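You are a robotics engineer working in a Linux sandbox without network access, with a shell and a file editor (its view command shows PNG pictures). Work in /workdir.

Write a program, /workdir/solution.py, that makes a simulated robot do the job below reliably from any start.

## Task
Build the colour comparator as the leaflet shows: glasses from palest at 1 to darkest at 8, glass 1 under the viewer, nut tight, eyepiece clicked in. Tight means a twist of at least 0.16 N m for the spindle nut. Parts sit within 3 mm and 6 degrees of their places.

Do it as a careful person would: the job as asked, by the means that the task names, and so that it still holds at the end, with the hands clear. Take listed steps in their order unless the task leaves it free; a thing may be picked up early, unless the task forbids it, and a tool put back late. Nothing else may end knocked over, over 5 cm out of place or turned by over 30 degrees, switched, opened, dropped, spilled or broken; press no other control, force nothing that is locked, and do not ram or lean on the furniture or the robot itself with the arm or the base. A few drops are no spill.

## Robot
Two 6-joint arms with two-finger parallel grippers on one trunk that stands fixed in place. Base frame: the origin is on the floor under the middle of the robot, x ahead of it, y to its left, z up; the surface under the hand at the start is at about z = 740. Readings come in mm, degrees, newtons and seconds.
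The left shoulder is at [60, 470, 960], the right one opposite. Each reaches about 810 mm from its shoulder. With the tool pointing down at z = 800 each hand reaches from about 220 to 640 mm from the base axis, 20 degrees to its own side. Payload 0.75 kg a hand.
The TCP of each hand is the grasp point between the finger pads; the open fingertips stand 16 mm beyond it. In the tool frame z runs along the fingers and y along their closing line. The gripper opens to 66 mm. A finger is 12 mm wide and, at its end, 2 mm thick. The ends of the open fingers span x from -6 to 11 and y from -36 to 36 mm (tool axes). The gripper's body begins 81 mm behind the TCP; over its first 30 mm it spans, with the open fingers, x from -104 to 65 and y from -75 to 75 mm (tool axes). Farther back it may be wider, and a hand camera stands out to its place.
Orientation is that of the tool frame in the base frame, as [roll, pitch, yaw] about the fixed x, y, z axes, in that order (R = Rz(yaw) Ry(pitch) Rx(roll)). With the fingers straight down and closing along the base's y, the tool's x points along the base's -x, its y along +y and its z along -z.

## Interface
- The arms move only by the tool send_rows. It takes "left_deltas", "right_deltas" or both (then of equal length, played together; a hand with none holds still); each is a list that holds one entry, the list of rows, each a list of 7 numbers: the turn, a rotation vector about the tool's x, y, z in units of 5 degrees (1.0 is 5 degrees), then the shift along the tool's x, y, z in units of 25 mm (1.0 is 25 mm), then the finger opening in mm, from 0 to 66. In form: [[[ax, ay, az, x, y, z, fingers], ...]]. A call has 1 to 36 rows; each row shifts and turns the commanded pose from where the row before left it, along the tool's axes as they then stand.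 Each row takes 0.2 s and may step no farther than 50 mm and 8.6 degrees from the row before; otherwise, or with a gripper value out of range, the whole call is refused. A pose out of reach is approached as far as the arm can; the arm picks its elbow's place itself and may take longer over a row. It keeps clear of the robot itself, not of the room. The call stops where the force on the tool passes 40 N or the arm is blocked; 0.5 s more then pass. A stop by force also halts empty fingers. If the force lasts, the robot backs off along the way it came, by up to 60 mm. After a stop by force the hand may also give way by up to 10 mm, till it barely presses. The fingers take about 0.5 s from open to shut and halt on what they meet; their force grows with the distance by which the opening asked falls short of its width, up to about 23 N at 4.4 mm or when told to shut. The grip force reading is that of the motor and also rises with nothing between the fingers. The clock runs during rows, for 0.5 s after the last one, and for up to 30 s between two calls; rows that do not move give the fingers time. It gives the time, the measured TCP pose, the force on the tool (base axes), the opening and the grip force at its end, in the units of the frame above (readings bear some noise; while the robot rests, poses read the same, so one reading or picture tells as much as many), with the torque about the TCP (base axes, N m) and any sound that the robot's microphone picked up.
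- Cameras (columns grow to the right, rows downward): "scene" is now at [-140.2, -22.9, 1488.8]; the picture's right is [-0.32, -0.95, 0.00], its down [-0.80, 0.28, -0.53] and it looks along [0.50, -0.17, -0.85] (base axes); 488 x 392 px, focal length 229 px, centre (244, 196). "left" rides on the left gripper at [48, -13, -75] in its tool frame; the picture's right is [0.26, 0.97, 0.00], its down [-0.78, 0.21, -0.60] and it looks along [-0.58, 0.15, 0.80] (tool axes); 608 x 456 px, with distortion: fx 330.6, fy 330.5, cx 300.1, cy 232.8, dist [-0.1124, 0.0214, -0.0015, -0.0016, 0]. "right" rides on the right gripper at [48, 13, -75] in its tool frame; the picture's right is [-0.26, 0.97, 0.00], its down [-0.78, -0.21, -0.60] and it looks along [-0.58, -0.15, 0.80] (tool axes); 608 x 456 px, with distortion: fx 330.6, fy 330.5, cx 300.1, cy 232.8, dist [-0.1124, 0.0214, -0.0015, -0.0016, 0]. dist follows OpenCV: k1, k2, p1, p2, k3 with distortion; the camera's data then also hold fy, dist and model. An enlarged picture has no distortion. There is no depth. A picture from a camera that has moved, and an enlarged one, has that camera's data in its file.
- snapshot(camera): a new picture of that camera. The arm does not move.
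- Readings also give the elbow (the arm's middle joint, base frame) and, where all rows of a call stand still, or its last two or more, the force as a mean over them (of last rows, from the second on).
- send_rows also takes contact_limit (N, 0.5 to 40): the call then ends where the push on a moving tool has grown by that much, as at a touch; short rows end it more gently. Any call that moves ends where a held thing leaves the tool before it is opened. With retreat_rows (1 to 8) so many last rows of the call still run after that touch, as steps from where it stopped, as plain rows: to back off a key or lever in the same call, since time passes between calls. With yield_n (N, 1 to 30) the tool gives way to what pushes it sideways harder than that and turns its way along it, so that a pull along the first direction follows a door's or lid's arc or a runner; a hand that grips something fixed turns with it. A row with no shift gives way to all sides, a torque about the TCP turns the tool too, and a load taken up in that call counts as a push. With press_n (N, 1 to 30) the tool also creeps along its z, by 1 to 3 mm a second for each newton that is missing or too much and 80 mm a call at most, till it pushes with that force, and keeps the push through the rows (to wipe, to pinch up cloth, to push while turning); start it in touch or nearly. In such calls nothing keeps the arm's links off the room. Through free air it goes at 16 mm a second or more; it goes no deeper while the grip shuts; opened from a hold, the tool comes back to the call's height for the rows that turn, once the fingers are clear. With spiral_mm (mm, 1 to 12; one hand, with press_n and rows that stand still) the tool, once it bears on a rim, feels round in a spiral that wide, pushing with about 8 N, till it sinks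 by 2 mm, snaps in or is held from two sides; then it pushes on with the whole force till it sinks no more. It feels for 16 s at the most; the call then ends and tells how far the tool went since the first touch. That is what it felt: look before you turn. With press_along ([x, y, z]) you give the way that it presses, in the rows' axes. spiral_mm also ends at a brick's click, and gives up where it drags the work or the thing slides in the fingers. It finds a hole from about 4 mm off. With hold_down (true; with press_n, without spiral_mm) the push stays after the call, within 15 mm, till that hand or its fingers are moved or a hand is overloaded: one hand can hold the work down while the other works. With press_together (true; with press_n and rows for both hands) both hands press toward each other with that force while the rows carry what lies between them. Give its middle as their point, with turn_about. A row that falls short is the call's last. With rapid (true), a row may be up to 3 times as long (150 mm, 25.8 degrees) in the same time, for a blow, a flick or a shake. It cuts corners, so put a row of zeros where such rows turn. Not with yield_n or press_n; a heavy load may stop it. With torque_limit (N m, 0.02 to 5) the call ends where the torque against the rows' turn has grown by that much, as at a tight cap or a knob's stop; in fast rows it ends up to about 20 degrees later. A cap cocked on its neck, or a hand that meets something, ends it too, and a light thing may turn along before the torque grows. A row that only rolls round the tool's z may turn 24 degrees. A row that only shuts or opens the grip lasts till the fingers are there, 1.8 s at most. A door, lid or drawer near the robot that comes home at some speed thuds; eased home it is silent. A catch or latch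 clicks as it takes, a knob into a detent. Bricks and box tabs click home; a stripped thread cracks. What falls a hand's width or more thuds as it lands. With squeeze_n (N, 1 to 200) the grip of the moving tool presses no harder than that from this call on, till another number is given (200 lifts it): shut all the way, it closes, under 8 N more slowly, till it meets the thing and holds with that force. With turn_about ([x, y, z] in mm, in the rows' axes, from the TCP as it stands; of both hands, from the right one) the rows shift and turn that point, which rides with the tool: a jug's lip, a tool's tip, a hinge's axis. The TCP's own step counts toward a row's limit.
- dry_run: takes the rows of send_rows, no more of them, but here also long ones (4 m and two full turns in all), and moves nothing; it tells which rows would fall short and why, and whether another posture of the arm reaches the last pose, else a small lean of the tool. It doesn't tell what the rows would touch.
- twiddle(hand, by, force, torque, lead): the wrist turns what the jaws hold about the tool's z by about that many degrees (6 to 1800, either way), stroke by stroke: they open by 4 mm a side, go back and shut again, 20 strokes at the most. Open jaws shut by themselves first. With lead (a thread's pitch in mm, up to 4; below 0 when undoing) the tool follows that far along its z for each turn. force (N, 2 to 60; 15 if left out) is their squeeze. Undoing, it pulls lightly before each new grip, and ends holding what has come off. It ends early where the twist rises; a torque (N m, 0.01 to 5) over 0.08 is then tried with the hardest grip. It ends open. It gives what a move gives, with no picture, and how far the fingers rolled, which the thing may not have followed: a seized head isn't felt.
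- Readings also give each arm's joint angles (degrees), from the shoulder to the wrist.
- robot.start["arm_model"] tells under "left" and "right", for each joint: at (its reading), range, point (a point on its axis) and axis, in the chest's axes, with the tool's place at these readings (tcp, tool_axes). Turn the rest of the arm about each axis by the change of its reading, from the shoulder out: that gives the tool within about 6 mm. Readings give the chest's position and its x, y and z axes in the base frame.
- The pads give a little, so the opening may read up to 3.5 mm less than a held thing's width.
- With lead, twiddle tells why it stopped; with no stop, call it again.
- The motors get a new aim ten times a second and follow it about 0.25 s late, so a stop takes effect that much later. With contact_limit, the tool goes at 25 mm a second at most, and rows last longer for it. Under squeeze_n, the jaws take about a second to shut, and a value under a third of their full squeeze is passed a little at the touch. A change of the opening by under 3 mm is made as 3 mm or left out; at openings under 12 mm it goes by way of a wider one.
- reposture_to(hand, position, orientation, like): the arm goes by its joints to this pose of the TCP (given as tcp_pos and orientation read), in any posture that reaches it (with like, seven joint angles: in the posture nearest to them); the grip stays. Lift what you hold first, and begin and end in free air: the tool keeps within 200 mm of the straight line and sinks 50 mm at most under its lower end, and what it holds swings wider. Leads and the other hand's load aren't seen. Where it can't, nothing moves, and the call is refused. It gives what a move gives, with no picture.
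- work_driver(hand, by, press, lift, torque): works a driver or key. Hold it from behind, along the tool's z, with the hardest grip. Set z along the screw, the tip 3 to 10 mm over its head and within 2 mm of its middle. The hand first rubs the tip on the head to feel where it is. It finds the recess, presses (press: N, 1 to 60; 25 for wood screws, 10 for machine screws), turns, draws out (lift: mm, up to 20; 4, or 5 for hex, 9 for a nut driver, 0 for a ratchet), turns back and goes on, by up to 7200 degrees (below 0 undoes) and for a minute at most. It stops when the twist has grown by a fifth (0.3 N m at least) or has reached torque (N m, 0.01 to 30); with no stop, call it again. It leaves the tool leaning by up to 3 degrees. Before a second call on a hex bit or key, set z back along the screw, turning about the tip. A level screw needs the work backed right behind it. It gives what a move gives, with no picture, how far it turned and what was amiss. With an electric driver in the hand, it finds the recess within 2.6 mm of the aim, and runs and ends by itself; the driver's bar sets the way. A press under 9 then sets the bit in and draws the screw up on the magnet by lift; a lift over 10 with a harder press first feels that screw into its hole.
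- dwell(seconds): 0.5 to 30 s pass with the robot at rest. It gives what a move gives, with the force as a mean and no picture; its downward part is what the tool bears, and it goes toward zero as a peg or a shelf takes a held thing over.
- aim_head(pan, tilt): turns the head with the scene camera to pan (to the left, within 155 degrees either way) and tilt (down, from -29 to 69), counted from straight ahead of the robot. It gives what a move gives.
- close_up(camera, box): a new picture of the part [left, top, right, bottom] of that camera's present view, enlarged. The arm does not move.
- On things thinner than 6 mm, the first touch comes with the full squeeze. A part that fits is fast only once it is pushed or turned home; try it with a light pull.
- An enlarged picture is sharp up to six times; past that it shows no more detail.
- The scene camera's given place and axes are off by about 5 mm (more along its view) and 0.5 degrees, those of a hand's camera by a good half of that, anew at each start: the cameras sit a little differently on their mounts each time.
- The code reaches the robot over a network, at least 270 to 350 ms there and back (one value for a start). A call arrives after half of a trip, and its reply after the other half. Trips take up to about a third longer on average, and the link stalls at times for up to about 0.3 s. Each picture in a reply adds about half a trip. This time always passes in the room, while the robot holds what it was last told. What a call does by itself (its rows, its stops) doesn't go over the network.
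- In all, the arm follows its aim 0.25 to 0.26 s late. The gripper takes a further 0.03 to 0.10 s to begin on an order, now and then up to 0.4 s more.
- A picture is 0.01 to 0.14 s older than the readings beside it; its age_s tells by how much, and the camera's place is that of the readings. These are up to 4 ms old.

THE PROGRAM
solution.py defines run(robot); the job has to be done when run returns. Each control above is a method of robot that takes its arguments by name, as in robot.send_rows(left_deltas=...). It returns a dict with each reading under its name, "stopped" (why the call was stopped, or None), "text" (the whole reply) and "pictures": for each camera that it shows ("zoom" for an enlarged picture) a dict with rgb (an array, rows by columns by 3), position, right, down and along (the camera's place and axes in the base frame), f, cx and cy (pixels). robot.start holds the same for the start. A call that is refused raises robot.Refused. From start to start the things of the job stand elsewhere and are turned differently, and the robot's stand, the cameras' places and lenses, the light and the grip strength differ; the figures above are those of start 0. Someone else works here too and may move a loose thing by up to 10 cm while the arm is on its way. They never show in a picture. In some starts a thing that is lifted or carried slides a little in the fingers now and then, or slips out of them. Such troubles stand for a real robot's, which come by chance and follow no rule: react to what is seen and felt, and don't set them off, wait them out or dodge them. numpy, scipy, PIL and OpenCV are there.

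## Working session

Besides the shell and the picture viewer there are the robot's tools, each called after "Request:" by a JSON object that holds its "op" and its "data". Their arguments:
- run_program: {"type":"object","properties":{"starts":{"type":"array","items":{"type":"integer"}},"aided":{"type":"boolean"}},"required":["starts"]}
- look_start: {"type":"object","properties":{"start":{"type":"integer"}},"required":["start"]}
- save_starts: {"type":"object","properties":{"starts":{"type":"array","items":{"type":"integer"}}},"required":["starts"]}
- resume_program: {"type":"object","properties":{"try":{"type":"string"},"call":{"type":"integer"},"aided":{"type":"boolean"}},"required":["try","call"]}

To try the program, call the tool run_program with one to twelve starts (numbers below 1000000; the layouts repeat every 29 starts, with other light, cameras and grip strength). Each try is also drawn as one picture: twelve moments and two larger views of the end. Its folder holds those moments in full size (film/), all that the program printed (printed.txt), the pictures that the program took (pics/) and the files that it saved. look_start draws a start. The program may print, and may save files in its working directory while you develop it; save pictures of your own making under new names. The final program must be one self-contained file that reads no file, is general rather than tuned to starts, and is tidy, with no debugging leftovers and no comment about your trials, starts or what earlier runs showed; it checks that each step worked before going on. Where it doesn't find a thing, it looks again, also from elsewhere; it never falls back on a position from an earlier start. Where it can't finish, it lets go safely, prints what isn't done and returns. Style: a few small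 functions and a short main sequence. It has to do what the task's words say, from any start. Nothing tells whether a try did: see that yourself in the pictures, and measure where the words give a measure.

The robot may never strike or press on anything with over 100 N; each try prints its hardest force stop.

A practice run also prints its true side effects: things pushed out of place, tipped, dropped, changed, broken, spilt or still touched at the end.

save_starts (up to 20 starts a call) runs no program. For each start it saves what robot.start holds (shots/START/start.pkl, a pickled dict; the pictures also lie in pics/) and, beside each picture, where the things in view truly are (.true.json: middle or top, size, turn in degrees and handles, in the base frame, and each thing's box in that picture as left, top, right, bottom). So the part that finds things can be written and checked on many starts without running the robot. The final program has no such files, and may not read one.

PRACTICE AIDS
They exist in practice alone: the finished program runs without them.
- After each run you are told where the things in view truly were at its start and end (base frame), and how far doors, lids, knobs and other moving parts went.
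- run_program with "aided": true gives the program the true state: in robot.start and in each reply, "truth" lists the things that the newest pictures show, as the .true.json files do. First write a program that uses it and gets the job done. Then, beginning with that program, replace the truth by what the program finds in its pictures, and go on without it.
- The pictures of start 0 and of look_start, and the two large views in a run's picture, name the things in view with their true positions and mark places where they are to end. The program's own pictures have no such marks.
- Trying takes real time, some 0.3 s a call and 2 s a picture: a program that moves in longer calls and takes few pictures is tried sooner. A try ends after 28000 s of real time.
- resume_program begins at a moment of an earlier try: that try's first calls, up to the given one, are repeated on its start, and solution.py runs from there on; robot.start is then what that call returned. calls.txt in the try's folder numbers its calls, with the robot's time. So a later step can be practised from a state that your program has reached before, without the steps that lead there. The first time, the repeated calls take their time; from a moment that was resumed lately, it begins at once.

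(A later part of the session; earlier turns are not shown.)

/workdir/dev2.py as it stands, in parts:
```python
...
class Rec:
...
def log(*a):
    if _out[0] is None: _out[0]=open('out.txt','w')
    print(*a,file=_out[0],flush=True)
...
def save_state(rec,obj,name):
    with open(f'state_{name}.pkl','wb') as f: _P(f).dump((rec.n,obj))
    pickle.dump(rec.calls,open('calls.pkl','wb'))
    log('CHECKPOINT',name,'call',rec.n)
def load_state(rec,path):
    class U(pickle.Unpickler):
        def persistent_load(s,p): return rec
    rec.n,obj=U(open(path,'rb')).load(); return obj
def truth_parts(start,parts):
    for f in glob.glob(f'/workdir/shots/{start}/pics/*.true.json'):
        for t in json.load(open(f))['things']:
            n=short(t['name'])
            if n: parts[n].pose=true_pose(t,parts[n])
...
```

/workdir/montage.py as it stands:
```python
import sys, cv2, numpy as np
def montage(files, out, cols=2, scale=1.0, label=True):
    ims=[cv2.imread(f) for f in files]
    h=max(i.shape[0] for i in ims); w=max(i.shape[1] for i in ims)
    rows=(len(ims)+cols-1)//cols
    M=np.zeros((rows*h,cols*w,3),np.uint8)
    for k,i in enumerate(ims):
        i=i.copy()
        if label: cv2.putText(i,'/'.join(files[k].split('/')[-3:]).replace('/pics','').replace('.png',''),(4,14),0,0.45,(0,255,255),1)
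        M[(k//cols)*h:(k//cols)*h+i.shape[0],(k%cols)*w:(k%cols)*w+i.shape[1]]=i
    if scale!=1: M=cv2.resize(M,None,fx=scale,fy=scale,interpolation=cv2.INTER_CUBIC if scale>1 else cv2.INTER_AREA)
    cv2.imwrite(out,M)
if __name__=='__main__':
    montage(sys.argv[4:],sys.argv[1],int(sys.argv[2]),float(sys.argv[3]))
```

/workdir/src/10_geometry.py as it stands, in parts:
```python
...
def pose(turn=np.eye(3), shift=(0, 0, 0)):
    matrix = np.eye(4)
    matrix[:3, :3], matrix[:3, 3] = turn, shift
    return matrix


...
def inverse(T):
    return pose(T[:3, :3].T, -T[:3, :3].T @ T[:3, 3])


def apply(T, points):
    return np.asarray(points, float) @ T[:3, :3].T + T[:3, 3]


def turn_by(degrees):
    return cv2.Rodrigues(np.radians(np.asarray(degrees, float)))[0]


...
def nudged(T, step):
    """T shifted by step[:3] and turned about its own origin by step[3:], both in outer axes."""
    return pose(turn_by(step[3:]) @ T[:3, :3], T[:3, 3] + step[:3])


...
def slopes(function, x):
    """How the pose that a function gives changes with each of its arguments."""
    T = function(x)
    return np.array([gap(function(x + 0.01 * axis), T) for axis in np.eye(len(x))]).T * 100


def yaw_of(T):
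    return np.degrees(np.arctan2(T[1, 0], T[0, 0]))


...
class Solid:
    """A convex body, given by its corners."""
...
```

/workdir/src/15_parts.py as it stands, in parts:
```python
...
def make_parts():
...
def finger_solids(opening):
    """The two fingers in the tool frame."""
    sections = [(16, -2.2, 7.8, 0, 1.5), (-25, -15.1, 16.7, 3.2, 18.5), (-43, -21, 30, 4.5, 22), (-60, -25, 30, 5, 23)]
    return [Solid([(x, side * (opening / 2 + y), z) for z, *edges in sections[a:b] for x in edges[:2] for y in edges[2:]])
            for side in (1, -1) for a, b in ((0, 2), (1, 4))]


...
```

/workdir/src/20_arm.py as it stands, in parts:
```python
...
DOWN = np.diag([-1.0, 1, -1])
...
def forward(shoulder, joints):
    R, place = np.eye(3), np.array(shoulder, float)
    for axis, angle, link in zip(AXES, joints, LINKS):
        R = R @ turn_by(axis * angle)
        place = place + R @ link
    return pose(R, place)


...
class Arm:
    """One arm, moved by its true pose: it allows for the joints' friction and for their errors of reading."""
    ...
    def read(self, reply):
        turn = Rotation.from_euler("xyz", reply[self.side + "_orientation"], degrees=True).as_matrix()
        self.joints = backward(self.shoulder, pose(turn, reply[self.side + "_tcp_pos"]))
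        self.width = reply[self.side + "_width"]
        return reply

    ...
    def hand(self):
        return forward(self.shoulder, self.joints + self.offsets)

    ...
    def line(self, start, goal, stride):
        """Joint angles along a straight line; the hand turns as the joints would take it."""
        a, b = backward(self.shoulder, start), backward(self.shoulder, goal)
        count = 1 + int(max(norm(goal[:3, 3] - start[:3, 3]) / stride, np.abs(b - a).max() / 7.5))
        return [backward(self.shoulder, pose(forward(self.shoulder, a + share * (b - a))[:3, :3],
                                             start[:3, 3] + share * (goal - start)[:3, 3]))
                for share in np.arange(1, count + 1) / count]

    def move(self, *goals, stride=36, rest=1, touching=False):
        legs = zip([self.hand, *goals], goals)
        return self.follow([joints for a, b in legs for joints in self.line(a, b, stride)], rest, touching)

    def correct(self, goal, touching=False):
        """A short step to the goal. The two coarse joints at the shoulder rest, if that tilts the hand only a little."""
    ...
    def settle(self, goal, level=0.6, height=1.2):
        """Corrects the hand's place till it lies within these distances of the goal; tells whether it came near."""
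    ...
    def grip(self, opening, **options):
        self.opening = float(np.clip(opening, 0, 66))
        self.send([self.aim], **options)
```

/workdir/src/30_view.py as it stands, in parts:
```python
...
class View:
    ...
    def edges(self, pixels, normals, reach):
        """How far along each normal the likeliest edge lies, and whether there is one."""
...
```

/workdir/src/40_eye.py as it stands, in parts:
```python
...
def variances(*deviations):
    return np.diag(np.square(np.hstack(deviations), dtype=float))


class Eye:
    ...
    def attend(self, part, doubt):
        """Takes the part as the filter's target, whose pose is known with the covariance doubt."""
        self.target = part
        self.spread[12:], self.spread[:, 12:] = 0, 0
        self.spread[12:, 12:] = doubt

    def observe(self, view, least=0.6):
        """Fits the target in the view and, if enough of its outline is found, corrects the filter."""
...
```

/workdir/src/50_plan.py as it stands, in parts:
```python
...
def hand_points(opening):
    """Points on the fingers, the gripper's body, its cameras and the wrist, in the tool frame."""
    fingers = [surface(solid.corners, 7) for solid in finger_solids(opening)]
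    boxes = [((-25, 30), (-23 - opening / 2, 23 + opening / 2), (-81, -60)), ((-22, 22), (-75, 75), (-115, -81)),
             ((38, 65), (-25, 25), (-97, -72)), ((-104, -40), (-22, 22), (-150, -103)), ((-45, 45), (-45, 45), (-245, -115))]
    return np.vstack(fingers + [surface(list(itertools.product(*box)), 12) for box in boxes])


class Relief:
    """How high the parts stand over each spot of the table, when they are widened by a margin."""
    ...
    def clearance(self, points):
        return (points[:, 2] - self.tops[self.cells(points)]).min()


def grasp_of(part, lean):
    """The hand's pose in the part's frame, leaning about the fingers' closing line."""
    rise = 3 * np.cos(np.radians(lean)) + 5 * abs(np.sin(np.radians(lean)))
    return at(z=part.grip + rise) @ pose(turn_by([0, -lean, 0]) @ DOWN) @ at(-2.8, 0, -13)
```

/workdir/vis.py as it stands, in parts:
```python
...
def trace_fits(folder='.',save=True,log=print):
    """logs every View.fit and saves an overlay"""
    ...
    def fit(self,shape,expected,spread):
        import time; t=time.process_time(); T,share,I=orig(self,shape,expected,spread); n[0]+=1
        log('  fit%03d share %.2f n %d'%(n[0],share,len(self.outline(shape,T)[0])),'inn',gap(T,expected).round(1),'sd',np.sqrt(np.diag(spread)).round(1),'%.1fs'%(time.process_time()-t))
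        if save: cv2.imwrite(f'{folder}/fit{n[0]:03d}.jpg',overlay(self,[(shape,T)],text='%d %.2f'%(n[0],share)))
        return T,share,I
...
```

```bash
cd /workdir && cat runs/017_start0/out.txt | cut -c1-230; ls runs/017_start0/pics | grep png; python montage.py tmp/m.png 3 1 $(ls runs/017_start0/pics/*.png | sed -n '10,15p')
```

```text
  fit001 share 0.98 n 66 inn [-3.  -0.8  3.  -0.   0.2  0.2] sd [3.5 3.5 3.5 0.4 0.4 0.4] 0.0s
right [ 38.   6. 121.   0.  28.  -0.] True
  fit002 share 0.72 n 441 inn [ 2.2 -8.3 -3.8  3.   3.6 -6.8] sd [8.4 8.4 6.6 2.1 1.8 4.5] 0.4s
True [ 1.41 -0.32  0.32 -3.7  -0.91 -3.81] [ 476.23 -150.8   739.99] -90.63883466504711
right [ 38.  15. 101.   0.  63. -70.] True
  fit003 share 0.79 n 402 inn [ 0.5 -0.   1.7 -0.1 -0.2 -0.2] sd [3.9 5.1 1.5 1.  0.8 0.5] 0.1s
True [ 1.37 -0.13  0.31 -3.65 -1.09 -4.02] [ 476.79 -150.18  739.92] -90.56628725577299
right [ 38.  15. 101.   0.  63.  70.] True
  fit004 share 0.85 n 334 inn [-0.4 -3.  -0.6 -0.6 -0.1 -0.1] sd [1.1 1.6 1.2 0.5 0.3 0.3] 0.2s
True [ 1.17 -0.19  0.45 -3.42 -1.42 -4.9 ] [ 476.27 -149.94  739.94] -89.92497148404884
right [  40.   10.  108.   -7.   54. -144.] True
  fit005 share 0.82 n 151 inn [ 0.1 -0.1  1.   0.1  0.  -0.1] sd [0.6 0.6 1.  0.3 0.2 0.3] 0.1s
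True [ 1.17 -0.32  0.69 -3.44 -1.51 -4.99] [ 475.48 -150.51  739.95] -89.89277035593963
right [  29.   12.  128.   93.   20. -114.] True
  fit006 share 0.80 n 447 inn [ 0.3  3.5  1.1  0.3 -0.2  0.3] sd [1.4 3.2 1.8 0.6 0.4 0.4] 0.1s
True [ 1.13 -0.39  0.95 -3.33 -1.93 -4.92] [ 475.57 -150.37  739.67] -89.97807691375979
  fit007 share 1.00 n 66 inn [ 3.4 -0.2 -3.2 -0.1  0.2  0. ] sd [3.5 3.5 3.5 0.4 0.4 0.4] 0.0s
left [-56.  27.  88.   0.  40.   0.] True
  fit008 share 0.80 n 517 inn [ 5.7 -0.1  8.9 -3.1  1.6  2.8] sd [11.7 10.2  9.6  1.9  2.3  4.3] 0.4s
True [-0.76  0.59 -0.74  2.69  1.67  1.46] [ 473.68 -148.69  739.65] -90.41875925002805
left [-56.  41.  59.   0.  81. -70.] True
  fit009 share 0.97 n 89 inn [ 3.6  2.5 -2.3  0.5 -1.   0.4] sd [5.4 3.9 2.1 0.7 0.9 0.6] 0.1s
True [-0.38  0.37 -0.77  1.96  1.89  2.92] [ 472.85 -148.29  739.7 ] -91.0317656987771
left [-56.  41.  59.   0.  81.  70.] True
  fit010 share 0.82 n 186 inn [-2.8 -1.8  0.9 -0.3  0.5 -0.2] sd [1.6 1.3 1.7 0.3 0.5 0.3] 0.2s
True [-0.52  0.39 -0.58  2.22  1.51  2.26] [ 473.08 -148.55  739.67] -90.72730045739279
left [ -54.   34.   70.   -6.   68. -146.] True
  fit011 share 0.00 n 7 inn [0. 0. 0. 0. 0. 0.] sd [0.9 1.  1.5 0.3 0.3 0.3] 0.0s
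False [-0.52  0.39 -0.58  2.22  1.51  2.26] [ 473.08 -148.55  739.67] -90.72730045739279
left [-62.  31.  95.  58.  22. -75.] True
  fit012 share 0.78 n 453 inn [ 1.5  0.7  0.9 -0.   0.1  0.1] sd [3.4 1.6 2.1 0.4 0.5 0.5] 0.1s
True [-0.54  0.42 -0.46  2.3   1.25  2.32] [ 473.24 -148.65  739.61] -90.83806756904775
{'name': 'comparator base', 'centre': [475.0, -150.0, 792.0], 'size': [210.0, 132.0, 104.0], 'yaw': -91.0, 'tilt': 0, 'foot_top_z': [740.0, 844.0]}
{'name': 'daylight filter', 'centre': [561.0, -309.0, 746.0], 'size': [30.0, 30.0, 13.0], 'yaw': -147.0, 'tilt': 0, 'foot_top_z': [740.0, 753.0]}
{'name': 'colour wheel', 'centre': [576.0, 189.0, 750.0], 'size': [118.0, 116.0, 19.0], 'yaw': -11.0, 'tilt': 0, 'foot_top_z': [740.0, 759.0]}
{'name': 'white glass standard', 'centre': [420.0, 84.0, 747.0], 'size': [20.0, 20.0, 14.0], 'yaw': -101.0, 'tilt': 0, 'foot_top_z': [740.0, 754.0]}
{'name': 'cream glass standard', 'centre': [395.0, 131.0, 747.0], 'size': [20.0, 20.0, 14.0], 'yaw': 144.0, 'tilt': 0, 'foot_top_z': [740.0, 754.0]}
{'name': 'yellow glass standard', 'centre': [347.0, 207.0, 747.0], 'size': [20.0, 20.0, 14.0], 'yaw': 98.0, 'tilt': 0, 'foot_top_z': [740.0, 754.0]}
{'name': 'gold glass standard', 'centre': [548.0, 89.0, 747.0], 'size': [20.0, 20.0, 14.0], 'yaw': -7.0, 'tilt': 0, 'foot_top_z': [740.0, 754.0]}
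{'name': 'orange glass standard', 'centre': [311.0, 265.0, 747.0], 'size': [20.0, 20.0, 14.0], 'yaw': -155.0, 'tilt': 0, 'foot_top_z': [740.0, 754.0]}
{'name': 'red glass standard', 'centre': [423.0, 31.0, 747.0], 'size': [20.0, 20.0, 14.0], 'yaw': 32.0, 'tilt': 0, 'foot_top_z': [740.0, 754.0]}
{'name': 'brown glass standard', 'centre': [340.0, -21.0, 747.0], 'size': [20.0, 20.0, 14.0], 'yaw': -164.0, 'tilt': 0, 'foot_top_z': [740.0, 754.0]}
{'name': 'black glass standard', 'centre': [413.0, 264.0, 747.0], 'size': [20.0, 20.0, 14.0], 'yaw': -106.0, 'tilt': 0, 'foot_top_z': [740.0, 754.0]}
{'name': 'wheel cover', 'centre': [515.0, -495.0, 748.0], 'size': [112.0, 112.0, 16.0], 'yaw': 86.0, 'tilt': 0, 'foot_top_z': [740.0, 756.0]}
{'name': 'sample cell', 'centre': [319.0, -115.0, 777.0], 'size': [33.0, 33.0, 75.0], 'yaw': 134.0, 'tilt': 0, 'foot_top_z': [740.0, 815.0]}
{'name': 'light shield', 'centre': [533.0, -390.0, 775.0], 'size': [41.0, 41.0, 70.0], 'yaw': 163.0, 'tilt': 0, 'foot_top_z': [740.0, 810.0]}
{'name': 'prism viewer', 'centre': [358.0, -400.0, 753.0], 'size': [111.0, 52.0, 26.0], 'yaw': 91.0, 'tilt': 0, 'foot_top_z': [740.0, 766.0]}
{'name': 'spindle nut', 'centre': [350.0, -236.0, 748.0], 'size': [28.0, 28.0, 15.0], 'yaw': -151.0, 'tilt': 0, 'foot_top_z': [740.0, 755.0]}
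CHECKPOINT cal call 35
000_left.png
000_right.png
000_scene.png
004_zoom.png
006_zoom.png
009_zoom.png
012_zoom.png
015_zoom.png
018_zoom.png
022_right.png
023_zoom.png
024_zoom.png
025_zoom.png
026_zoom.png
027_zoom.png
030_zoom.png
032_zoom.png
035_zoom.png
038_zoom.png
041_zoom.png
044_zoom.png
046_scene.png
```

View /workdir/tmp/m.png

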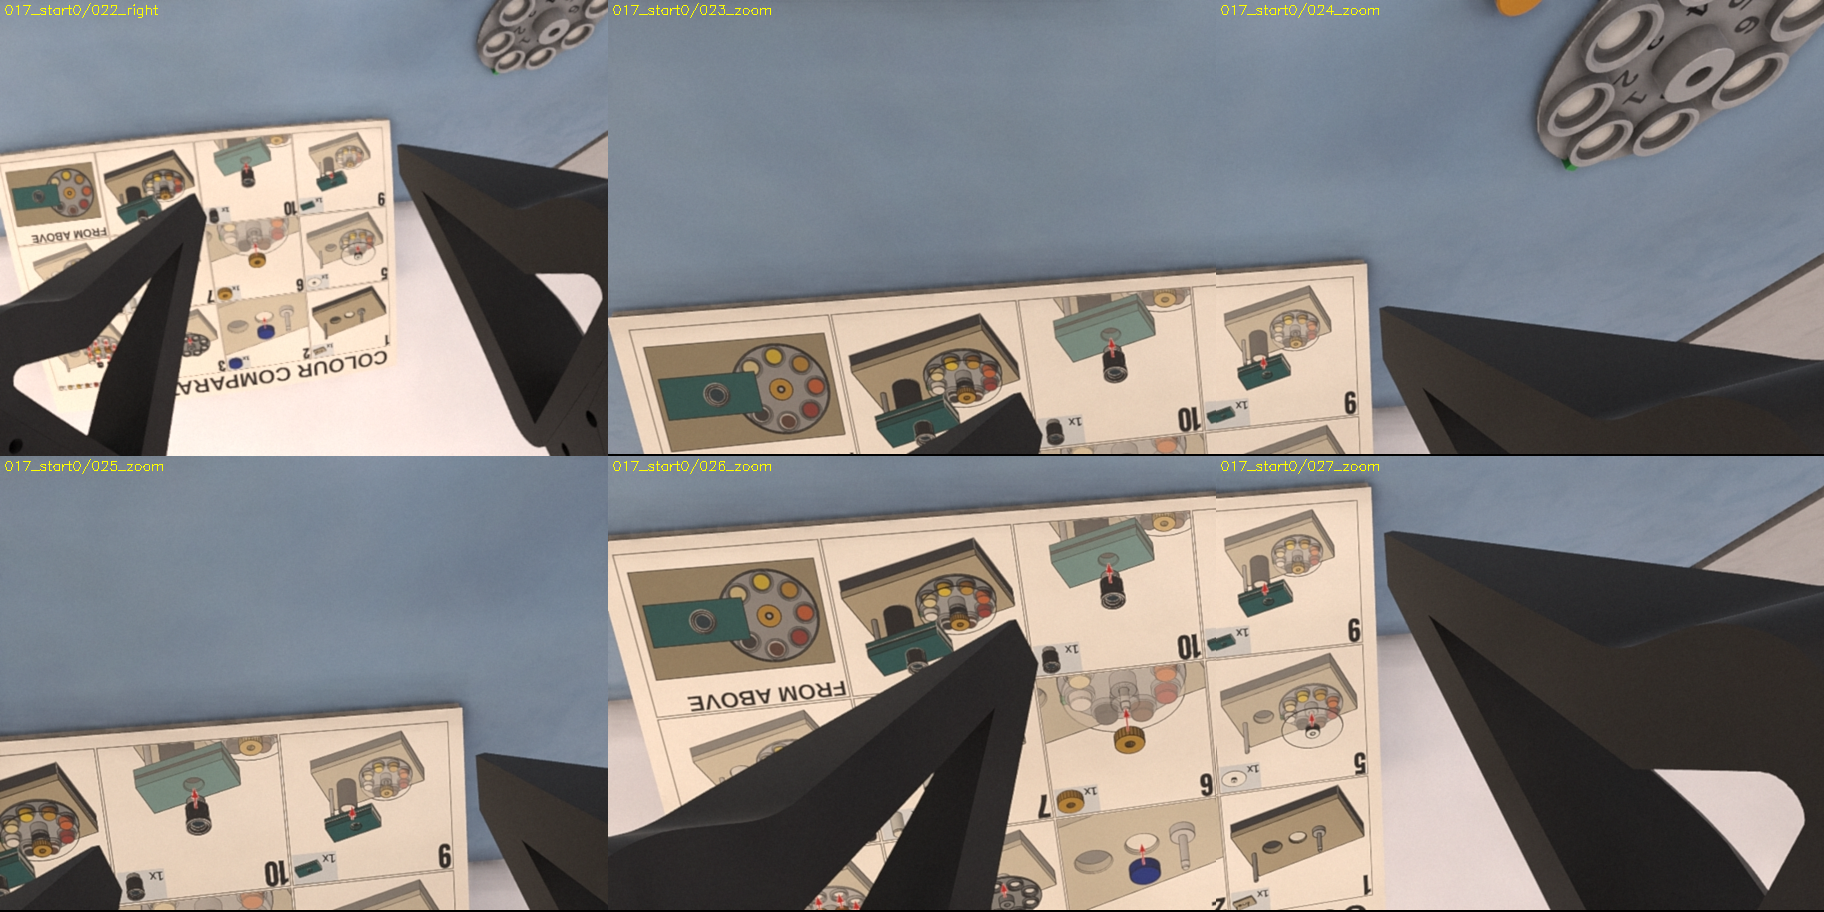

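```bash
cd /workdir && cat > src/60_worker.py <<'E'


# ---------------------------------------------------------------- taking and putting

class Trouble(Exception):
    """Something is not as it was expected."""


class Worker:
    """An arm with its camera, and the part which it holds."""

    def __init__(self, robot, side, parts):
        self.robot, self.parts = robot, parts
        self.arm = Arm(robot, side)
        self.eye = Eye(robot, self.arm)
        self.held, self.hold = None, None

    def others(self, *but):
        return [part for part in self.parts.values() if part.pose is not None and part not in (self.held, *but)]

    def bulk(self):
        """Points on the hand and on what it holds, in the tool frame."""
        load = [apply(self.hold, solid.corners) for solid in self.held.shape.solids] if self.held else []
        return np.vstack([hand_points(round(self.arm.opening)), *load])

    def travel(self, goal):
        """Goes to the goal, no higher than is needed to pass over all that lies between."""
        arm, relief, points = self.arm, Relief(self.others(), 14), self.bulk()
        way = [forward(arm.shoulder, joints) for joints in arm.line(arm.hand, goal, 15)]
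        level = 24 + max(T[2, 3] - relief.clearance(apply(T, points)) for T in way)
        start, end = (at(z=max(0, level - T[2, 3])) @ T for T in (arm.hand, goal))
        if start[2, 3] > arm.hand[2, 3] + 8:
            arm.move(start)
        arm.move(end, rest=2)
        if end[2, 3] > goal[2, 3] + 8:
            arm.correct(end)
            arm.move(goal, stride=18)

    def view(self, part, *points):
        """A close-up of a part, or of these points."""
        screens = [(solid, other.pose) for other in self.others(part) for solid in other.shape.solids
                   if norm((other.pose - part.pose)[:2, 3]) < 80 + other.span + part.span]
        return self.eye.view(np.vstack(points or [apply(part.pose, part.shape.points)]), screens)

    def look(self, part, view=None):
        """Measures where the filter's target is."""
        view = view or self.view(part)
        load = [(solid, self.arm.hand @ self.hold) for solid in self.held.shape.solids] if self.held else []
        view.screens += load
        return self.eye.observe(view)

    def regard(self, doubt=1.0):
        """Measures how the held part sits in the fingers."""
        arm, part = self.arm, self.held
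        part.pose = arm.hand @ self.hold
        view = self.view(part)
        H = slopes(lambda step: arm.hand @ at(2.8, 0, 14) @ nudged(np.eye(4), step) @ at(-2.8, 0, -14) @ self.hold, np.zeros(6))
        spread = H @ variances(1.2, 0.4, 1.2, 0.8, 2.5, 1.5) @ H.T * doubt ** 2
        T, share, _ = view.fit(part.shape, arm.hand @ self.hold, spread)
        if share > 0.6:
            self.hold = inverse(arm.hand) @ T
        return share > 0.6

    def pick(self, part, grasp):
        arm, eye = self.arm, self.eye
        arm.opening = min(66, 2 * part.radius + 12)
        self.travel(at(z=part.height - part.grip + 28) @ part.pose @ grasp)
        eye.attend(part, variances(4, 4, 0.7, 0.3, 0.3, 3))
        if not self.look(part):
            raise Trouble(f"the {part.name} is not where it was")
        goal = part.pose @ grasp
        arm.correct(at(z=arm.hand[2, 3] - goal[2, 3]) @ goal)
        arm.move(at(z=9) @ goal, stride=12)
        arm.correct(at(z=4) @ goal)
        arm.settle(goal, 1.0, 1.0)
        self.held, self.hold = part, inverse(arm.hand) @ part.pose
        self.hold[1, 3] = inverse(grasp)[1, 3]
        arm.grip(0)
E
sed -i '/self.held, self.hold = None, None/d' src/20_arm.py
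cat > solution.py <<'E'
import sys; sys.path.insert(0,'/workdir')
from dev2 import *
def run(robot):
    robot=Rec(robot); trace_fits(log=log)
    W={s:None for s in('left','right')}
    parts,arms,eyes=load_state(robot,'/workdir/runs/017_start0/state_cal.pkl')
    for s in W:
        w=W[s]=Worker.__new__(Worker); w.robot,w.parts,w.arm,w.eye,w.held,w.hold=robot,parts,arms[s],eyes[s],None,None
    R,L=W['right'],W['left']; a=R.arm
    parts['eyepiece'].pose=None
    save_state(robot,W,'cal')
    for name,spin in(('viewer',0),('shield',0),('nut',0),('cover',0)):
        p=parts[name]; P0=p.pose.copy()
        g=at(yaw=spin if name=='viewer' else -yaw_of(p.pose))@grasp_of(p,0)
        try: R.pick(p,g)
        except Trouble as e: log(e); continue
        P0=p.pose.copy(); T0=a.hand
        log(name,'width',a.width,'err',gap(a.hand,P0@g))
        a.move(at(z=35)@a.hand); R.regard(); log('hold',gap(R.hold,inverse(g)))
        a.move(at(z=90)@a.hand)
        S=pose(turn_by([0,0,90])@turn_by([0,-80,0])@DOWN,[380,-40,990])
        a.move(S,rest=2)
        if name=='viewer':
            L.arm.move(pose(turn_by([0,0,-90])@turn_by([0,-50,0])@DOWN,[380,110,1010]),rest=2)
        R.regard()
        v=L.eye.view(apply(a.hand@R.hold,p.shape.points*1.25)); cv2.imwrite(f'under_{name}.png',v.rgb[:,:,::-1]); pickle.dump((v,a.hand@R.hold),open(f'under_{name}.pkl','wb'))
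        a.move(at(z=125)@T0); a.move(at(z=25)@T0); a.correct(at(z=15)@T0); a.correct(at(z=6)@T0); a.settle(at(z=1)@T0)
        a.grip(2*p.radius+12); R.held=None; p.pose=P0
        a.move(at(z=50)@a.hand)
    save_state(robot,W,'end')
E
```

```text
(no output)
```

Request:
{"op": "resume_program", "data": {"try": "runs/017_start0", "call": 35, "aided": true}}

```text
start 0: the program crashed; ended at 84 s after 0 calls; force stops 0; side effects: none; picture: runs/018_start0/film.png
truly, at the start (base frame, mm): comparator base middle [475.0, -150.0, 792.0], turned -91.0 degrees; daylight filter middle [561.0, -309.0, 746.0], turned -147.0 degrees; colour wheel middle [576.0, 189.0, 750.0], turned -11.0 degrees; white glass standard middle [420.0, 84.0, 747.0], turned -101.0 degrees; cream glass standard middle [395.0, 131.0, 747.0], turned 144.0 degrees; yellow glass standard middle [347.0, 207.0, 747.0], turned 98.0 degrees; gold glass standard middle [548.0, 89.0, 747.0], turned -7.0 degrees; orange glass standard middle [311.0, 265.0, 747.0], turned -155.0 degrees; red glass standard middle [423.0, 31.0, 747.0], turned 32.0 degrees; brown glass standard middle [340.0, -21.0, 747.0], turned -164.0 degrees; black glass standard middle [413.0, 264.0, 747.0], turned -106.0 degrees; wheel cover middle [515.0, -495.0, 748.0], turned 86.0 degrees; sample cell middle [319.0, -115.0, 777.0], turned 134.0 degrees; light shield middle [533.0, -390.0, 775.0], turned 163.0 degrees; prism viewer middle [358.0, -400.0, 753.0], turned 91.0 degrees; spindle nut middle [350.0, -236.0, 748.0], turned -151.0 degrees
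truly, at the end (base frame, mm): comparator base middle [475.0, -150.0, 792.0], turned -91.0 degrees; daylight filter middle [561.0, -309.0, 746.0], turned -147.0 degrees; colour wheel middle [576.0, 189.0, 750.0], turned -11.0 degrees; white glass standard middle [420.0, 84.0, 747.0], turned -101.0 degrees; cream glass standard middle [395.0, 131.0, 747.0], turned 144.0 degrees; yellow glass standard middle [347.0, 207.0, 747.0], turned 98.0 degrees; gold glass standard middle [548.0, 89.0, 747.0], turned -7.0 degrees; orange glass standard middle [311.0, 265.0, 747.0], turned -155.0 degrees; red glass standard middle [423.0, 31.0, 747.0], turned 32.0 degrees; brown glass standard middle [340.0, -21.0, 747.0], turned -164.0 degrees; black glass standard middle [413.0, 264.0, 747.0], turned -106.0 degrees; wheel cover middle [515.0, -495.0, 748.0], turned 86.0 degrees; sample cell middle [319.0, -115.0, 777.0], turned 134.0 degrees; light shield middle [533.0, -390.0, 775.0], turned 163.0 degrees; prism viewer middle [358.0, -400.0, 753.0], turned 91.0 degrees; spindle nut middle [350.0, -236.0, 748.0], turned -151.0 degrees
Traceback (most recent call last):
  File "solution.py", line 15, in run
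    try: R.pick(p,g)
         ~~~~~~^^^^^
  File "/workdir/src/60_worker.py", line 67, in pick
    self.travel(at(z=part.height - part.grip + 28) @ part.pose @ grasp)
    ~~~~~~~~~~~^^^^^^^^^^^^^^^^^^^^^^^^^^^^^^^^^^^^^^^^^^^^^^^^^^^^^^^^
  File "/workdir/src/60_worker.py", line 28, in travel
    arm, relief, points = self.arm, Relief(self.others(), 14), self.bulk()
                                                               ~~~~~~~~~^^
  File "/workdir/src/60_worker.py", line 24, in bulk
    return np.vstack([hand_points(round(self.arm.opening)), *load])
                      ~~~~~~~~~~~^^^^^^^^^^^^^^^^^^^^^^^^^
  File "/workdir/src/50_plan.py", line 18, in hand_points
    fingers = [surface(solid.corners, 7) for solid in finger_solids(opening)]
               ~~~~~~~^^^^^^^^^^^^^^^^^^
  File "/workdir/src/50_plan.py", line 7, in surface
    box = np.array(corners, float).reshape(2, 2, 2, 3)
ValueError: cannot reshape array of size 36 into shape (2,2,2,3)
```

```bash
cd /workdir && python - <<'E'
import re
p='src/15_parts.py'; s=open(p).read()
s=s.replace("sections = [(16, -2.2, 7.8, 0, 1.5), (-25, -15.1, 16.7, 3.2, 18.5), (-43, -21, 30, 4.5, 22), (-60, -25, 30, 5, 23)]","sections = [(16, -2.2, 7.8, 0, 1.5), (-25, -15.1, 16.7, 3.2, 18.5), (-43, -21, 30, 4.5, 22), (-60, -25, 30, 5, 23)]")
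s=s.replace("""    return [Solid([(x, side * (opening / 2 + y), z) for z, *edges in sections[a:b] for x in edges[:2] for y in edges[2:]])
            for side in (1, -1) for a, b in ((0, 2), (1, 4))]""","""    return [Solid([(x, side * (opening / 2 + y), z) for z, *edges in pair for x in edges[:2] for y in edges[2:]])
            for side in (1, -1) for pair in itertools.pairwise(sections)]""")
open(p,'w').write(s)
E
python - <<'E'
import sys; sys.path.insert(0,'/workdir')
from dev2 import *
print(hand_points(32).shape)
parts=make_parts(); truth_parts(0,parts)
t=time.time(); r=Relief([p for p in parts.values() if p.pose is not None],14); print(time.time()-t, r.tops.max())
t=time.time(); print(r.clearance(apply(pose(DOWN,[400,-100,850]),hand_points(32))),time.time()-t)
E
```

```text
(1816, 3)
0.027577638626098633 842.5
60.0 0.0001399517059326172
```

Request:
{"op": "resume_program", "data": {"try": "runs/017_start0", "call": 35, "aided": true}}

```text
start 0: the program ran to its end; ended at 254 s after 102 calls; force stops 0; side effects: none; picture: runs/019_start0/film.png
truly, at the start (base frame, mm): comparator base middle [475.0, -150.0, 792.0], turned -91.0 degrees; daylight filter middle [561.0, -309.0, 746.0], turned -147.0 degrees; colour wheel middle [576.0, 189.0, 750.0], turned -11.0 degrees; white glass standard middle [420.0, 84.0, 747.0], turned -101.0 degrees; cream glass standard middle [395.0, 131.0, 747.0], turned 144.0 degrees; yellow glass standard middle [347.0, 207.0, 747.0], turned 98.0 degrees; gold glass standard middle [548.0, 89.0, 747.0], turned -7.0 degrees; orange glass standard middle [311.0, 265.0, 747.0], turned -155.0 degrees; red glass standard middle [423.0, 31.0, 747.0], turned 32.0 degrees; brown glass standard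 middle [340.0, -21.0, 747.0], turned -164.0 degrees; black glass standard middle [413.0, 264.0, 747.0], turned -106.0 degrees; wheel cover middle [515.0, -495.0, 748.0], turned 86.0 degrees; sample cell middle [319.0, -115.0, 777.0], turned 134.0 degrees; light shield middle [533.0, -390.0, 775.0], turned 163.0 degrees; prism viewer middle [358.0, -400.0, 753.0], turned 91.0 degrees; spindle nut middle [350.0, -236.0, 748.0], turned -151.0 degrees
truly, at the end (base frame, mm): comparator base middle [475.0, -150.0, 792.0], turned -91.0 degrees; daylight filter middle [561.0, -309.0, 746.0], turned -147.0 degrees; colour wheel middle [576.0, 189.0, 750.0], turned -11.0 degrees; yellow glass standard middle [347.0, 207.0, 747.0], turned 98.0 degrees; orange glass standard middle [311.0, 265.0, 747.0], turned -155.0 degrees; brown glass standard middle [340.0, -21.0, 747.0], turned -164.0 degrees; black glass standard middle [413.0, 264.0, 747.0], turned -106.0 degrees; wheel cover middle [515.0, -495.0, 748.0], turned 86.0 degrees; sample cell middle [319.0, -115.0, 777.0], turned 134.0 degrees; light shield middle [534.0, -390.0, 775.0], turned 163.0 degrees; prism viewer middle [295.0, -377.0, 753.0], turned 77.0 degrees; spindle nut middle [350.0, -236.0, 748.0], turned -150.0 degrees; eyepiece middle [398.0, -523.0, 754.0], turned -110.0 degrees
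```

```bash
cd /workdir && cat runs/019_start0/out.txt | cut -c1-200; python montage.py tmp/m.png 4 0.75 runs/019_start0/fit*.jpg runs/019_start0/under*.png
```

```text
CHECKPOINT cal call 35
  fit001 share 0.79 n 124 inn [ 1.7 -0.9 -1.7 -0.3  0.2  0.6] sd [4.6 4.6 1.2 0.5 0.4 3.1] 0.0s
viewer width 51.8 err [-1.06 -0.22 -0.69  0.12 -0.16 -0.04]
  fit002 share 0.79 n 124 inn [-0.3 -0.4  0.5  0.   0.1  0.1] sd [0.4 1.3 1.2 2.5 0.8 1.5] 0.2s
hold [ 0.34  0.31 -0.81 -0.24  0.06 -0.13]
  fit003 share 0.76 n 123 inn [-0.   0.1  0.1  0.1  0.   0.2] sd [0.4 1.2 1.3 2.5 1.5 0.8] 0.3s
  fit004 share 0.70 n 151 inn [ 0.9 -0.2 -1.3  0.2  0.2 -0. ] sd [4.7 5.1 2.3 0.7 0.7 3.1] 0.1s
shield width 39.8 err [ 1.27 -1.04  1.67 -0.07 -0.31  0.15]
  fit005 share 0.66 n 148 inn [ 0.3  0.3 -0.4  0.1  0.  -0. ] sd [2.7 0.9 1.2 0.8 2.5 1.5] 0.1s
hold [ 0.56  0.27  0.79 -0.05  0.35  0.08]
  fit006 share 0.63 n 145 inn [-0.1  0.  -0.1 -0.   0.   0.1] sd [0.9 1.3 2.6 2.5 1.5 0.8] 0.3s
  fit007 share 0.82 n 96 inn [ 1.6 -2.  -2.2  0.3 -0.1 -0. ] sd [4.7 4.6 1.8 0.9 0.9 3.2] 0.0s
nut width 27.1 err [ 0.26  0.16  0.18  0.3  -0.85  0.36]
  fit008 share 0.69 n 75 inn [ 1.3 -0.1  0.1  0.7 -1.   0. ] sd [1.2 0.4 1.2 0.8 2.5 1.5] 0.1s
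hold [-0.35 -0.07  0.04 -0.48  0.04 -0.06]
  fit009 share 0.64 n 76 inn [ 0.1 -0.   0.4  1.4  0.  -0. ] sd [0.4 1.2 1.2 2.5 1.5 0.8] 0.1s
  fit010 share 0.71 n 121 inn [ 2.1  0.1  0.7 -0.2 -0.7  0.1] sd [4.5 4.6 1.5 0.5 0.5 3.1] 0.0s
cover width 24.8 err [ 0.18  0.12  0.35  0.13 -0.39  0.08]
  fit011 share 0.68 n 103 inn [ 0.4 -0.1  1.   0.3  0.2  0. ] sd [1.2 0.4 1.2 0.8 2.5 1.5] 0.2s
hold [ 0.2  -0.12 -0.52 -0.36  0.61 -0.12]
  fit012 share 0.73 n 106 inn [-0.  -0.1 -0.  -0.2  0.   0.1] sd [0.4 1.2 1.2 2.5 1.5 0.8] 0.2s
CHECKPOINT end call 137
```

View /workdir/tmp/m.png

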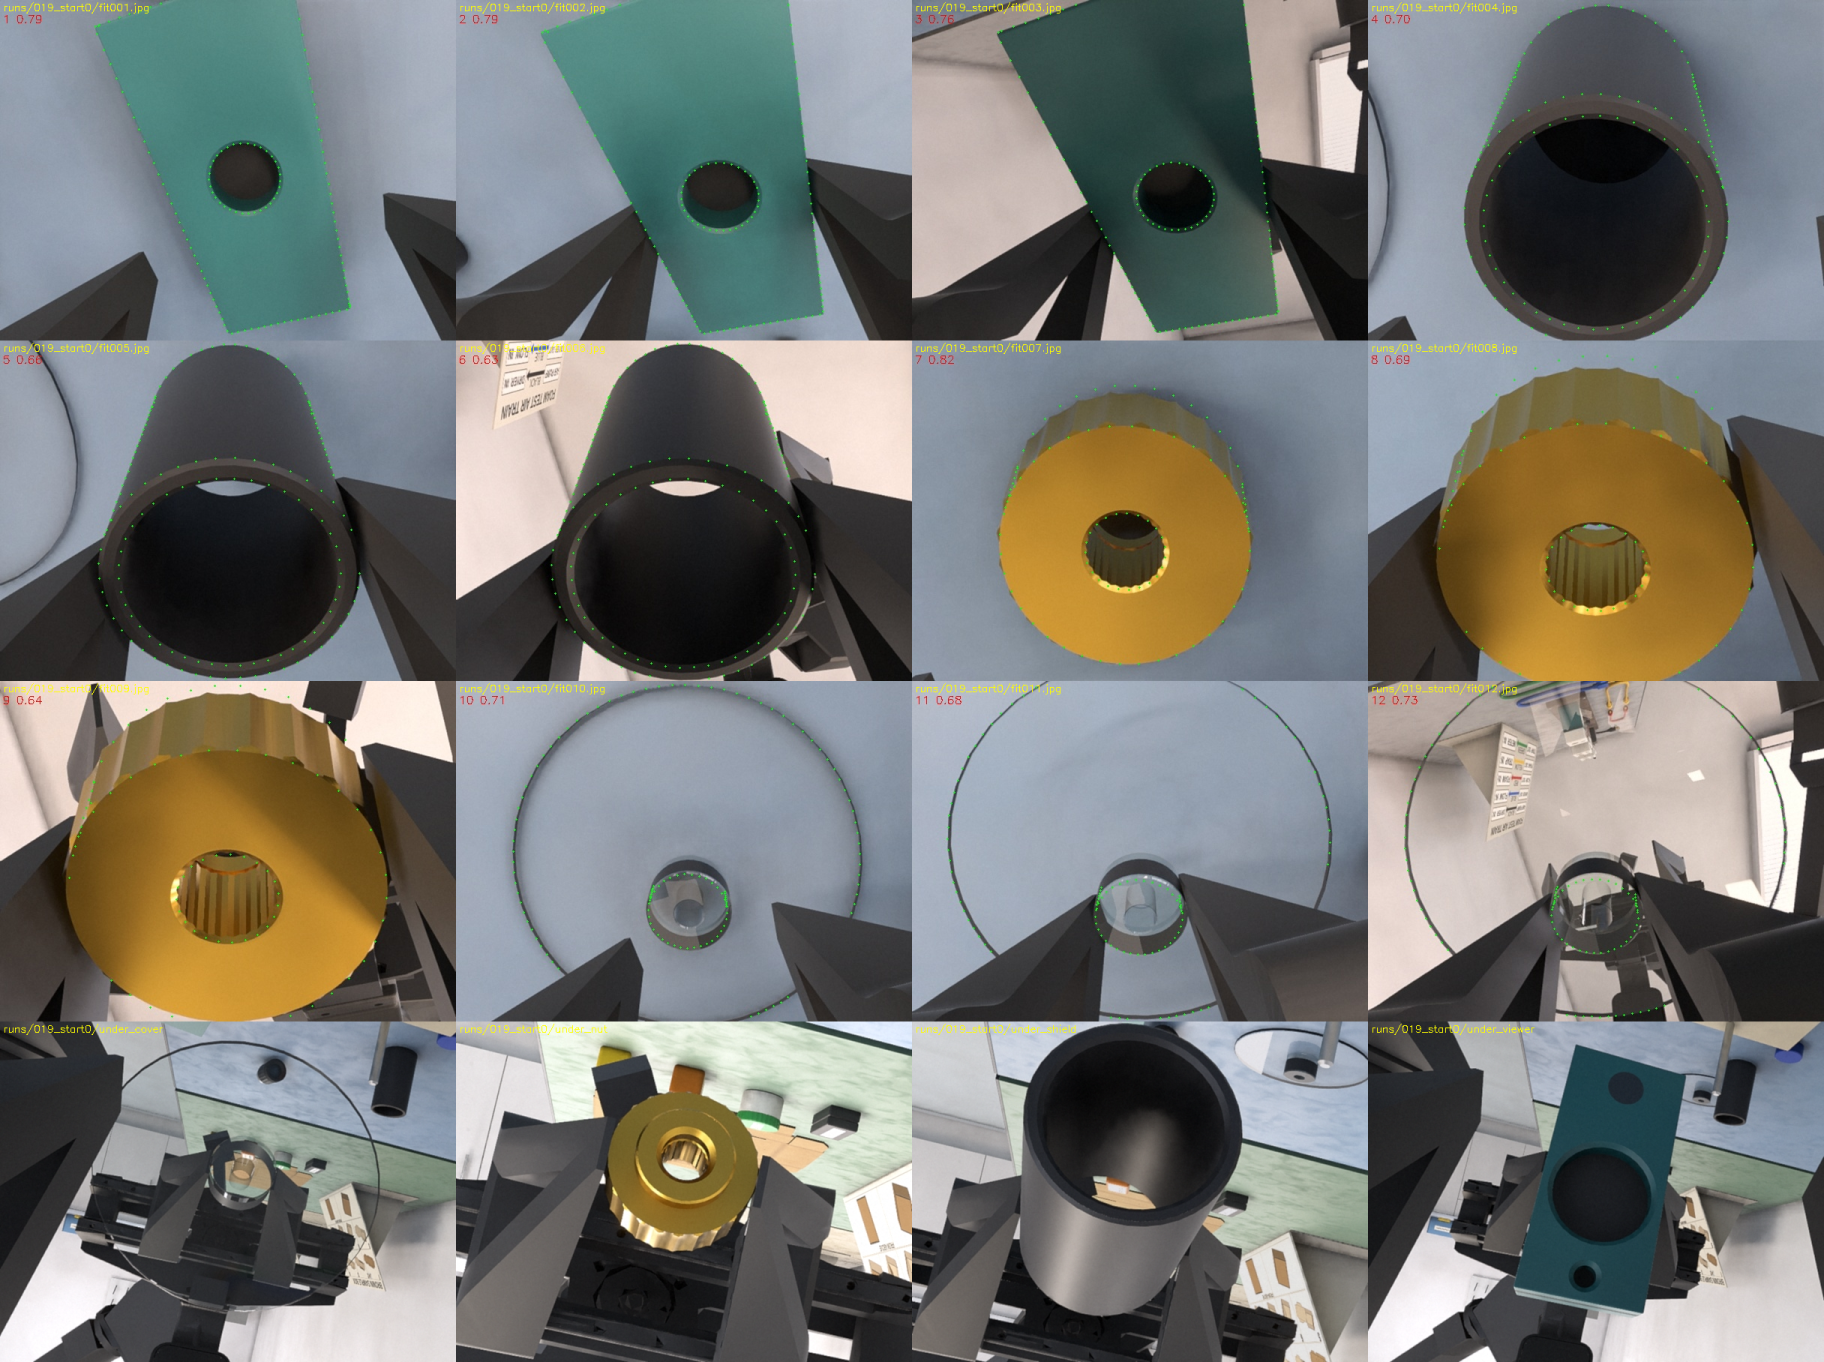

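```bash
cd /workdir && python - <<'E'
import sys; sys.path.insert(0,'/workdir')
from dev2 import *
C=pickle.load(open('runs/019_start0/calls.pkl','rb'))
last=None
for c in C:
    r=c['reply']; t=[x for x in r.get('truth',[]) if x['name']=='prism viewer']
    if c['n']<75 or (t and t[0]['centre']!=last):
        print(c['n'],c['name'],r.get('clock'),r.get('right_tcp_pos'),r.get('right_width'),r.get('right_contact_force'),[(x['centre'],x['yaw'],x['tilt']) for x in t], [k for k in r if 'sound' in k])
    if t: last=t[0]['centre']
print(C[10]['reply']['text'][:900])
E
```

```text
36 send_rows 89.4 [354.6, -395.9, 811.0] 66.0 [-2.9, -1.8, 4.2] [([358.0, -400.0, 753.0], 91.0, 0)] []
37 close_up None None None None [([358.0, -400.0, 753.0], 91.0, 0)] []
38 send_rows 91.2 [358.0, -396.0, 810.9] 66.0 [-4.6, -0.3, 1.3] [([358.0, -400.0, 753.0], 91.0, 0)] []
39 send_rows 93.2 [359.3, -398.1, 771.0] 66.0 [-8.4, -0.8, 4.7] [([358.0, -400.0, 753.0], 91.0, 0)] []
40 send_rows 94.2 [361.2, -397.3, 768.2] 66.0 [3.0, 0.8, 4.3] [([358.0, -400.0, 753.0], 91.0, 0)] []
41 send_rows 95.2 [358.4, -398.2, 762.8] 66.0 [1.5, 0.5, 5.3] [([358.0, -400.0, 753.0], 91.0, 0)] []
42 send_rows 96.9 [358.2, -398.3, 762.4] 51.8 [-0.4, 0.2, 6.5] [([357.0, -400.0, 753.0], 91.0, 0)] []
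43 send_rows 98.4 [354.7, -398.5, 793.8] 51.8 [0.1, -1.7, -10.3] [([354.0, -402.0, 784.0], 91.0, 1)] []
44 close_up None None None None [([354.0, -402.0, 784.0], 91.0, 1)] []
45 send_rows 100.8 [354.7, -395.1, 885.4] 51.8 [1.3, -0.4, -9.9] [([355.0, -400.0, 875.0], 91.0, 0)] []
46 send_rows 105.3 [394.9, -42.7, 999.6] 51.8 [-8.5, -7.2, 0.4] [([381.0, -29.0, 980.0], 91.0, 79)] []
47 send_rows 110.5 [395.6, -42.0, 1000.1] 51.8 [-5.0, -3.9, 1.1] [([382.0, -28.0, 980.0], 91.0, 79)] []
48 close_up None None None None [([382.0, -28.0, 980.0], 91.0, 79)] []
49 close_up None None None None [([382.0, -28.0, 980.0], 91.0, 79)] []
50 send_rows 115.9 [356.8, -392.0, 888.7] 51.8 [11.6, 3.1, -3.8] [([357.0, -396.0, 878.0], 91.0, 1)] []
51 send_rows 117.7 [358.0, -397.0, 789.2] 51.8 [1.2, 0.4, 4.0] [([357.0, -399.0, 780.0], 91.0, 0)] []
52 send_rows 118.8 [355.7, -398.5, 777.1] 51.8 [-3.3, -0.9, 3.3] [([355.0, -401.0, 767.0], 91.0, 1)] []
53 send_rows 119.8 [358.8, -397.8, 768.1] 51.8 [-3.9, -0.7, 3.2] [([358.0, -400.0, 758.0], 91.0, 0)] []
54 send_rows 120.8 [359.0, -398.6, 763.4] 51.8 [-2.6, -0.1, 4.0] [([358.0, -401.0, 754.0], 91.0, 0)] []
55 send_rows 122.0 [359.1, -398.6, 763.2] 51.8 [6.1, 1.9, -1.6] [([358.0, -401.0, 754.0], 91.0, 0)] []
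56 send_rows 123.2 [358.2, -398.3, 763.2] 51.8 [-3.7, -0.7, -3.0] [([358.0, -400.0, 754.0], 90.0, 0)] []
57 send_rows 124.4 [359.2, -398.2, 763.9] 63.7 [-4.7, -1.0, -1.7] [([359.0, -400.0, 753.0], 90.0, 0)] []
58 send_rows 126.0 [358.0, -397.3, 814.7] 63.7 [-0.4, -0.7, -8.7] [([359.0, -400.0, 753.0], 90.0, 0)] []
59 send_rows 127.3 [356.8, -397.1, 850.5] 52.9 [0.5, 0.2, -8.4] [([359.0, -400.0, 753.0], 90.0, 0)] []
60 send_rows 131.1 [535.2, -387.2, 853.2] 52.9 [-14.4, -1.2, -0.5] [([359.0, -400.0, 753.0], 90.0, 0)] []
61 close_up None None None None [([359.0, -400.0, 753.0], 90.0, 0)] []
62 send_rows 132.9 [536.4, -390.0, 854.1] 52.9 [-7.5, -1.9, -0.9] [([359.0, -400.0, 753.0], 90.0, 0)] []
63 send_rows 135.0 [536.9, -389.8, 815.8] 52.9 [1.6, 0.6, 4.8] [([359.0, -400.0, 753.0], 90.0, 0)] []
64 send_rows 136.2 [535.8, -390.9, 812.0] 52.9 [6.5, 0.9, 1.8] [([359.0, -400.0, 753.0], 90.0, 0)] []
65 send_rows 137.2 [536.2, -390.5, 807.8] 52.9 [6.2, 2.2, 1.8] [([359.0, -400.0, 753.0], 90.0, 0)] []
66 send_rows 138.5 [533.8, -390.4, 804.3] 52.9 [-12.6, -2.0, 1.8] [([359.0, -400.0, 753.0], 90.0, 0)] []
67 send_rows 139.7 [536.3, -391.2, 807.5] 52.9 [-9.2, -1.5, -1.3] [([359.0, -400.0, 753.0], 90.0, 0)] []
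68 send_rows 141.4 [537.1, -391.5, 808.8] 39.8 [-4.7, -1.6, 0.6] [([359.0, -400.0, 753.0], 90.0, 0)] []
69 send_rows 142.8 [535.3, -391.8, 836.5] 39.8 [0.2, 0.1, -6.6] [([359.0, -400.0, 753.0], 90.0, 0)] []
70 close_up None None None None [([359.0, -400.0, 753.0], 90.0, 0)] []
71 send_rows 145.1 [535.9, -391.3, 927.6] 39.8 [5.5, 0.2, -6.5] [([359.0, -400.0, 753.0], 90.0, 0)] []
72 send_rows 151.3 [392.3, -42.5, 1001.1] 39.8 [10.5, 6.7, -5.3] [([359.0, -400.0, 753.0], 90.0, 0)] []
73 close_up None None None None [([359.0, -400.0, 753.0], 90.0, 0)] []
74 close_up None None None None [([359.0, -400.0, 753.0], 90.0, 0)] []
113 send_rows 216.7 [516.2, -490.3, 796.4] 36.1 [-11.6, 2.1, 2.0] [([295.0, -377.0, 753.0], 77.0, 0)] []
clock: 105.3
left_tcp_pos: [334.7, 466.0, 1005.1]
left_orientation: [-176.2, 1.9, -176.7]
left_contact_force: [2.7, -0.4, -1.4]
left_mean force: [3.88, -0.24, -0.94]
left_moment: [0.06, 0.0, -0.03]
left_width: 66.0
left_finger_force: 0.1
left_joint angles: [-1.9, -16.2, 0.0, 117.8, 3.8, 76.4, 0.5]
left_elbow: [33.9, 469.1, 1265.2]
right_tcp_pos: [394.9, -42.7, 999.6]
right_orientation: [141.2, 80.4, -130.8]
right_contact_force: [-8.5, -7.2, 0.4]
right_mean force: [-7.99, -6.88, 0.98]
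right_moment: [0.08, 0.02, 0.26]
right_width: 51.8
right_finger_force: 23.3
right_joint angles: [34.8, 22.3, 0.0, 106.9, 108.7, 57.4, -126.1]
right_elbow: [199.1, -374.2, 1215.0]
right joints allow a turn about the tool's z of: [300.0, -40.0]
chest position: [-0.1, 0.1, 959.9]
chest axes: [[1.0, 0.0, 0.0], [0.0, 1.0, 0.0], [0.0, 0.0, 1.0]]
head pan, tilt: [-18.9, 58.2]
```

```bash
cd /workdir && python montage.py tmp/m.png 2 1.5 runs/019_start0/under*.png
```

```text
(no output)
```

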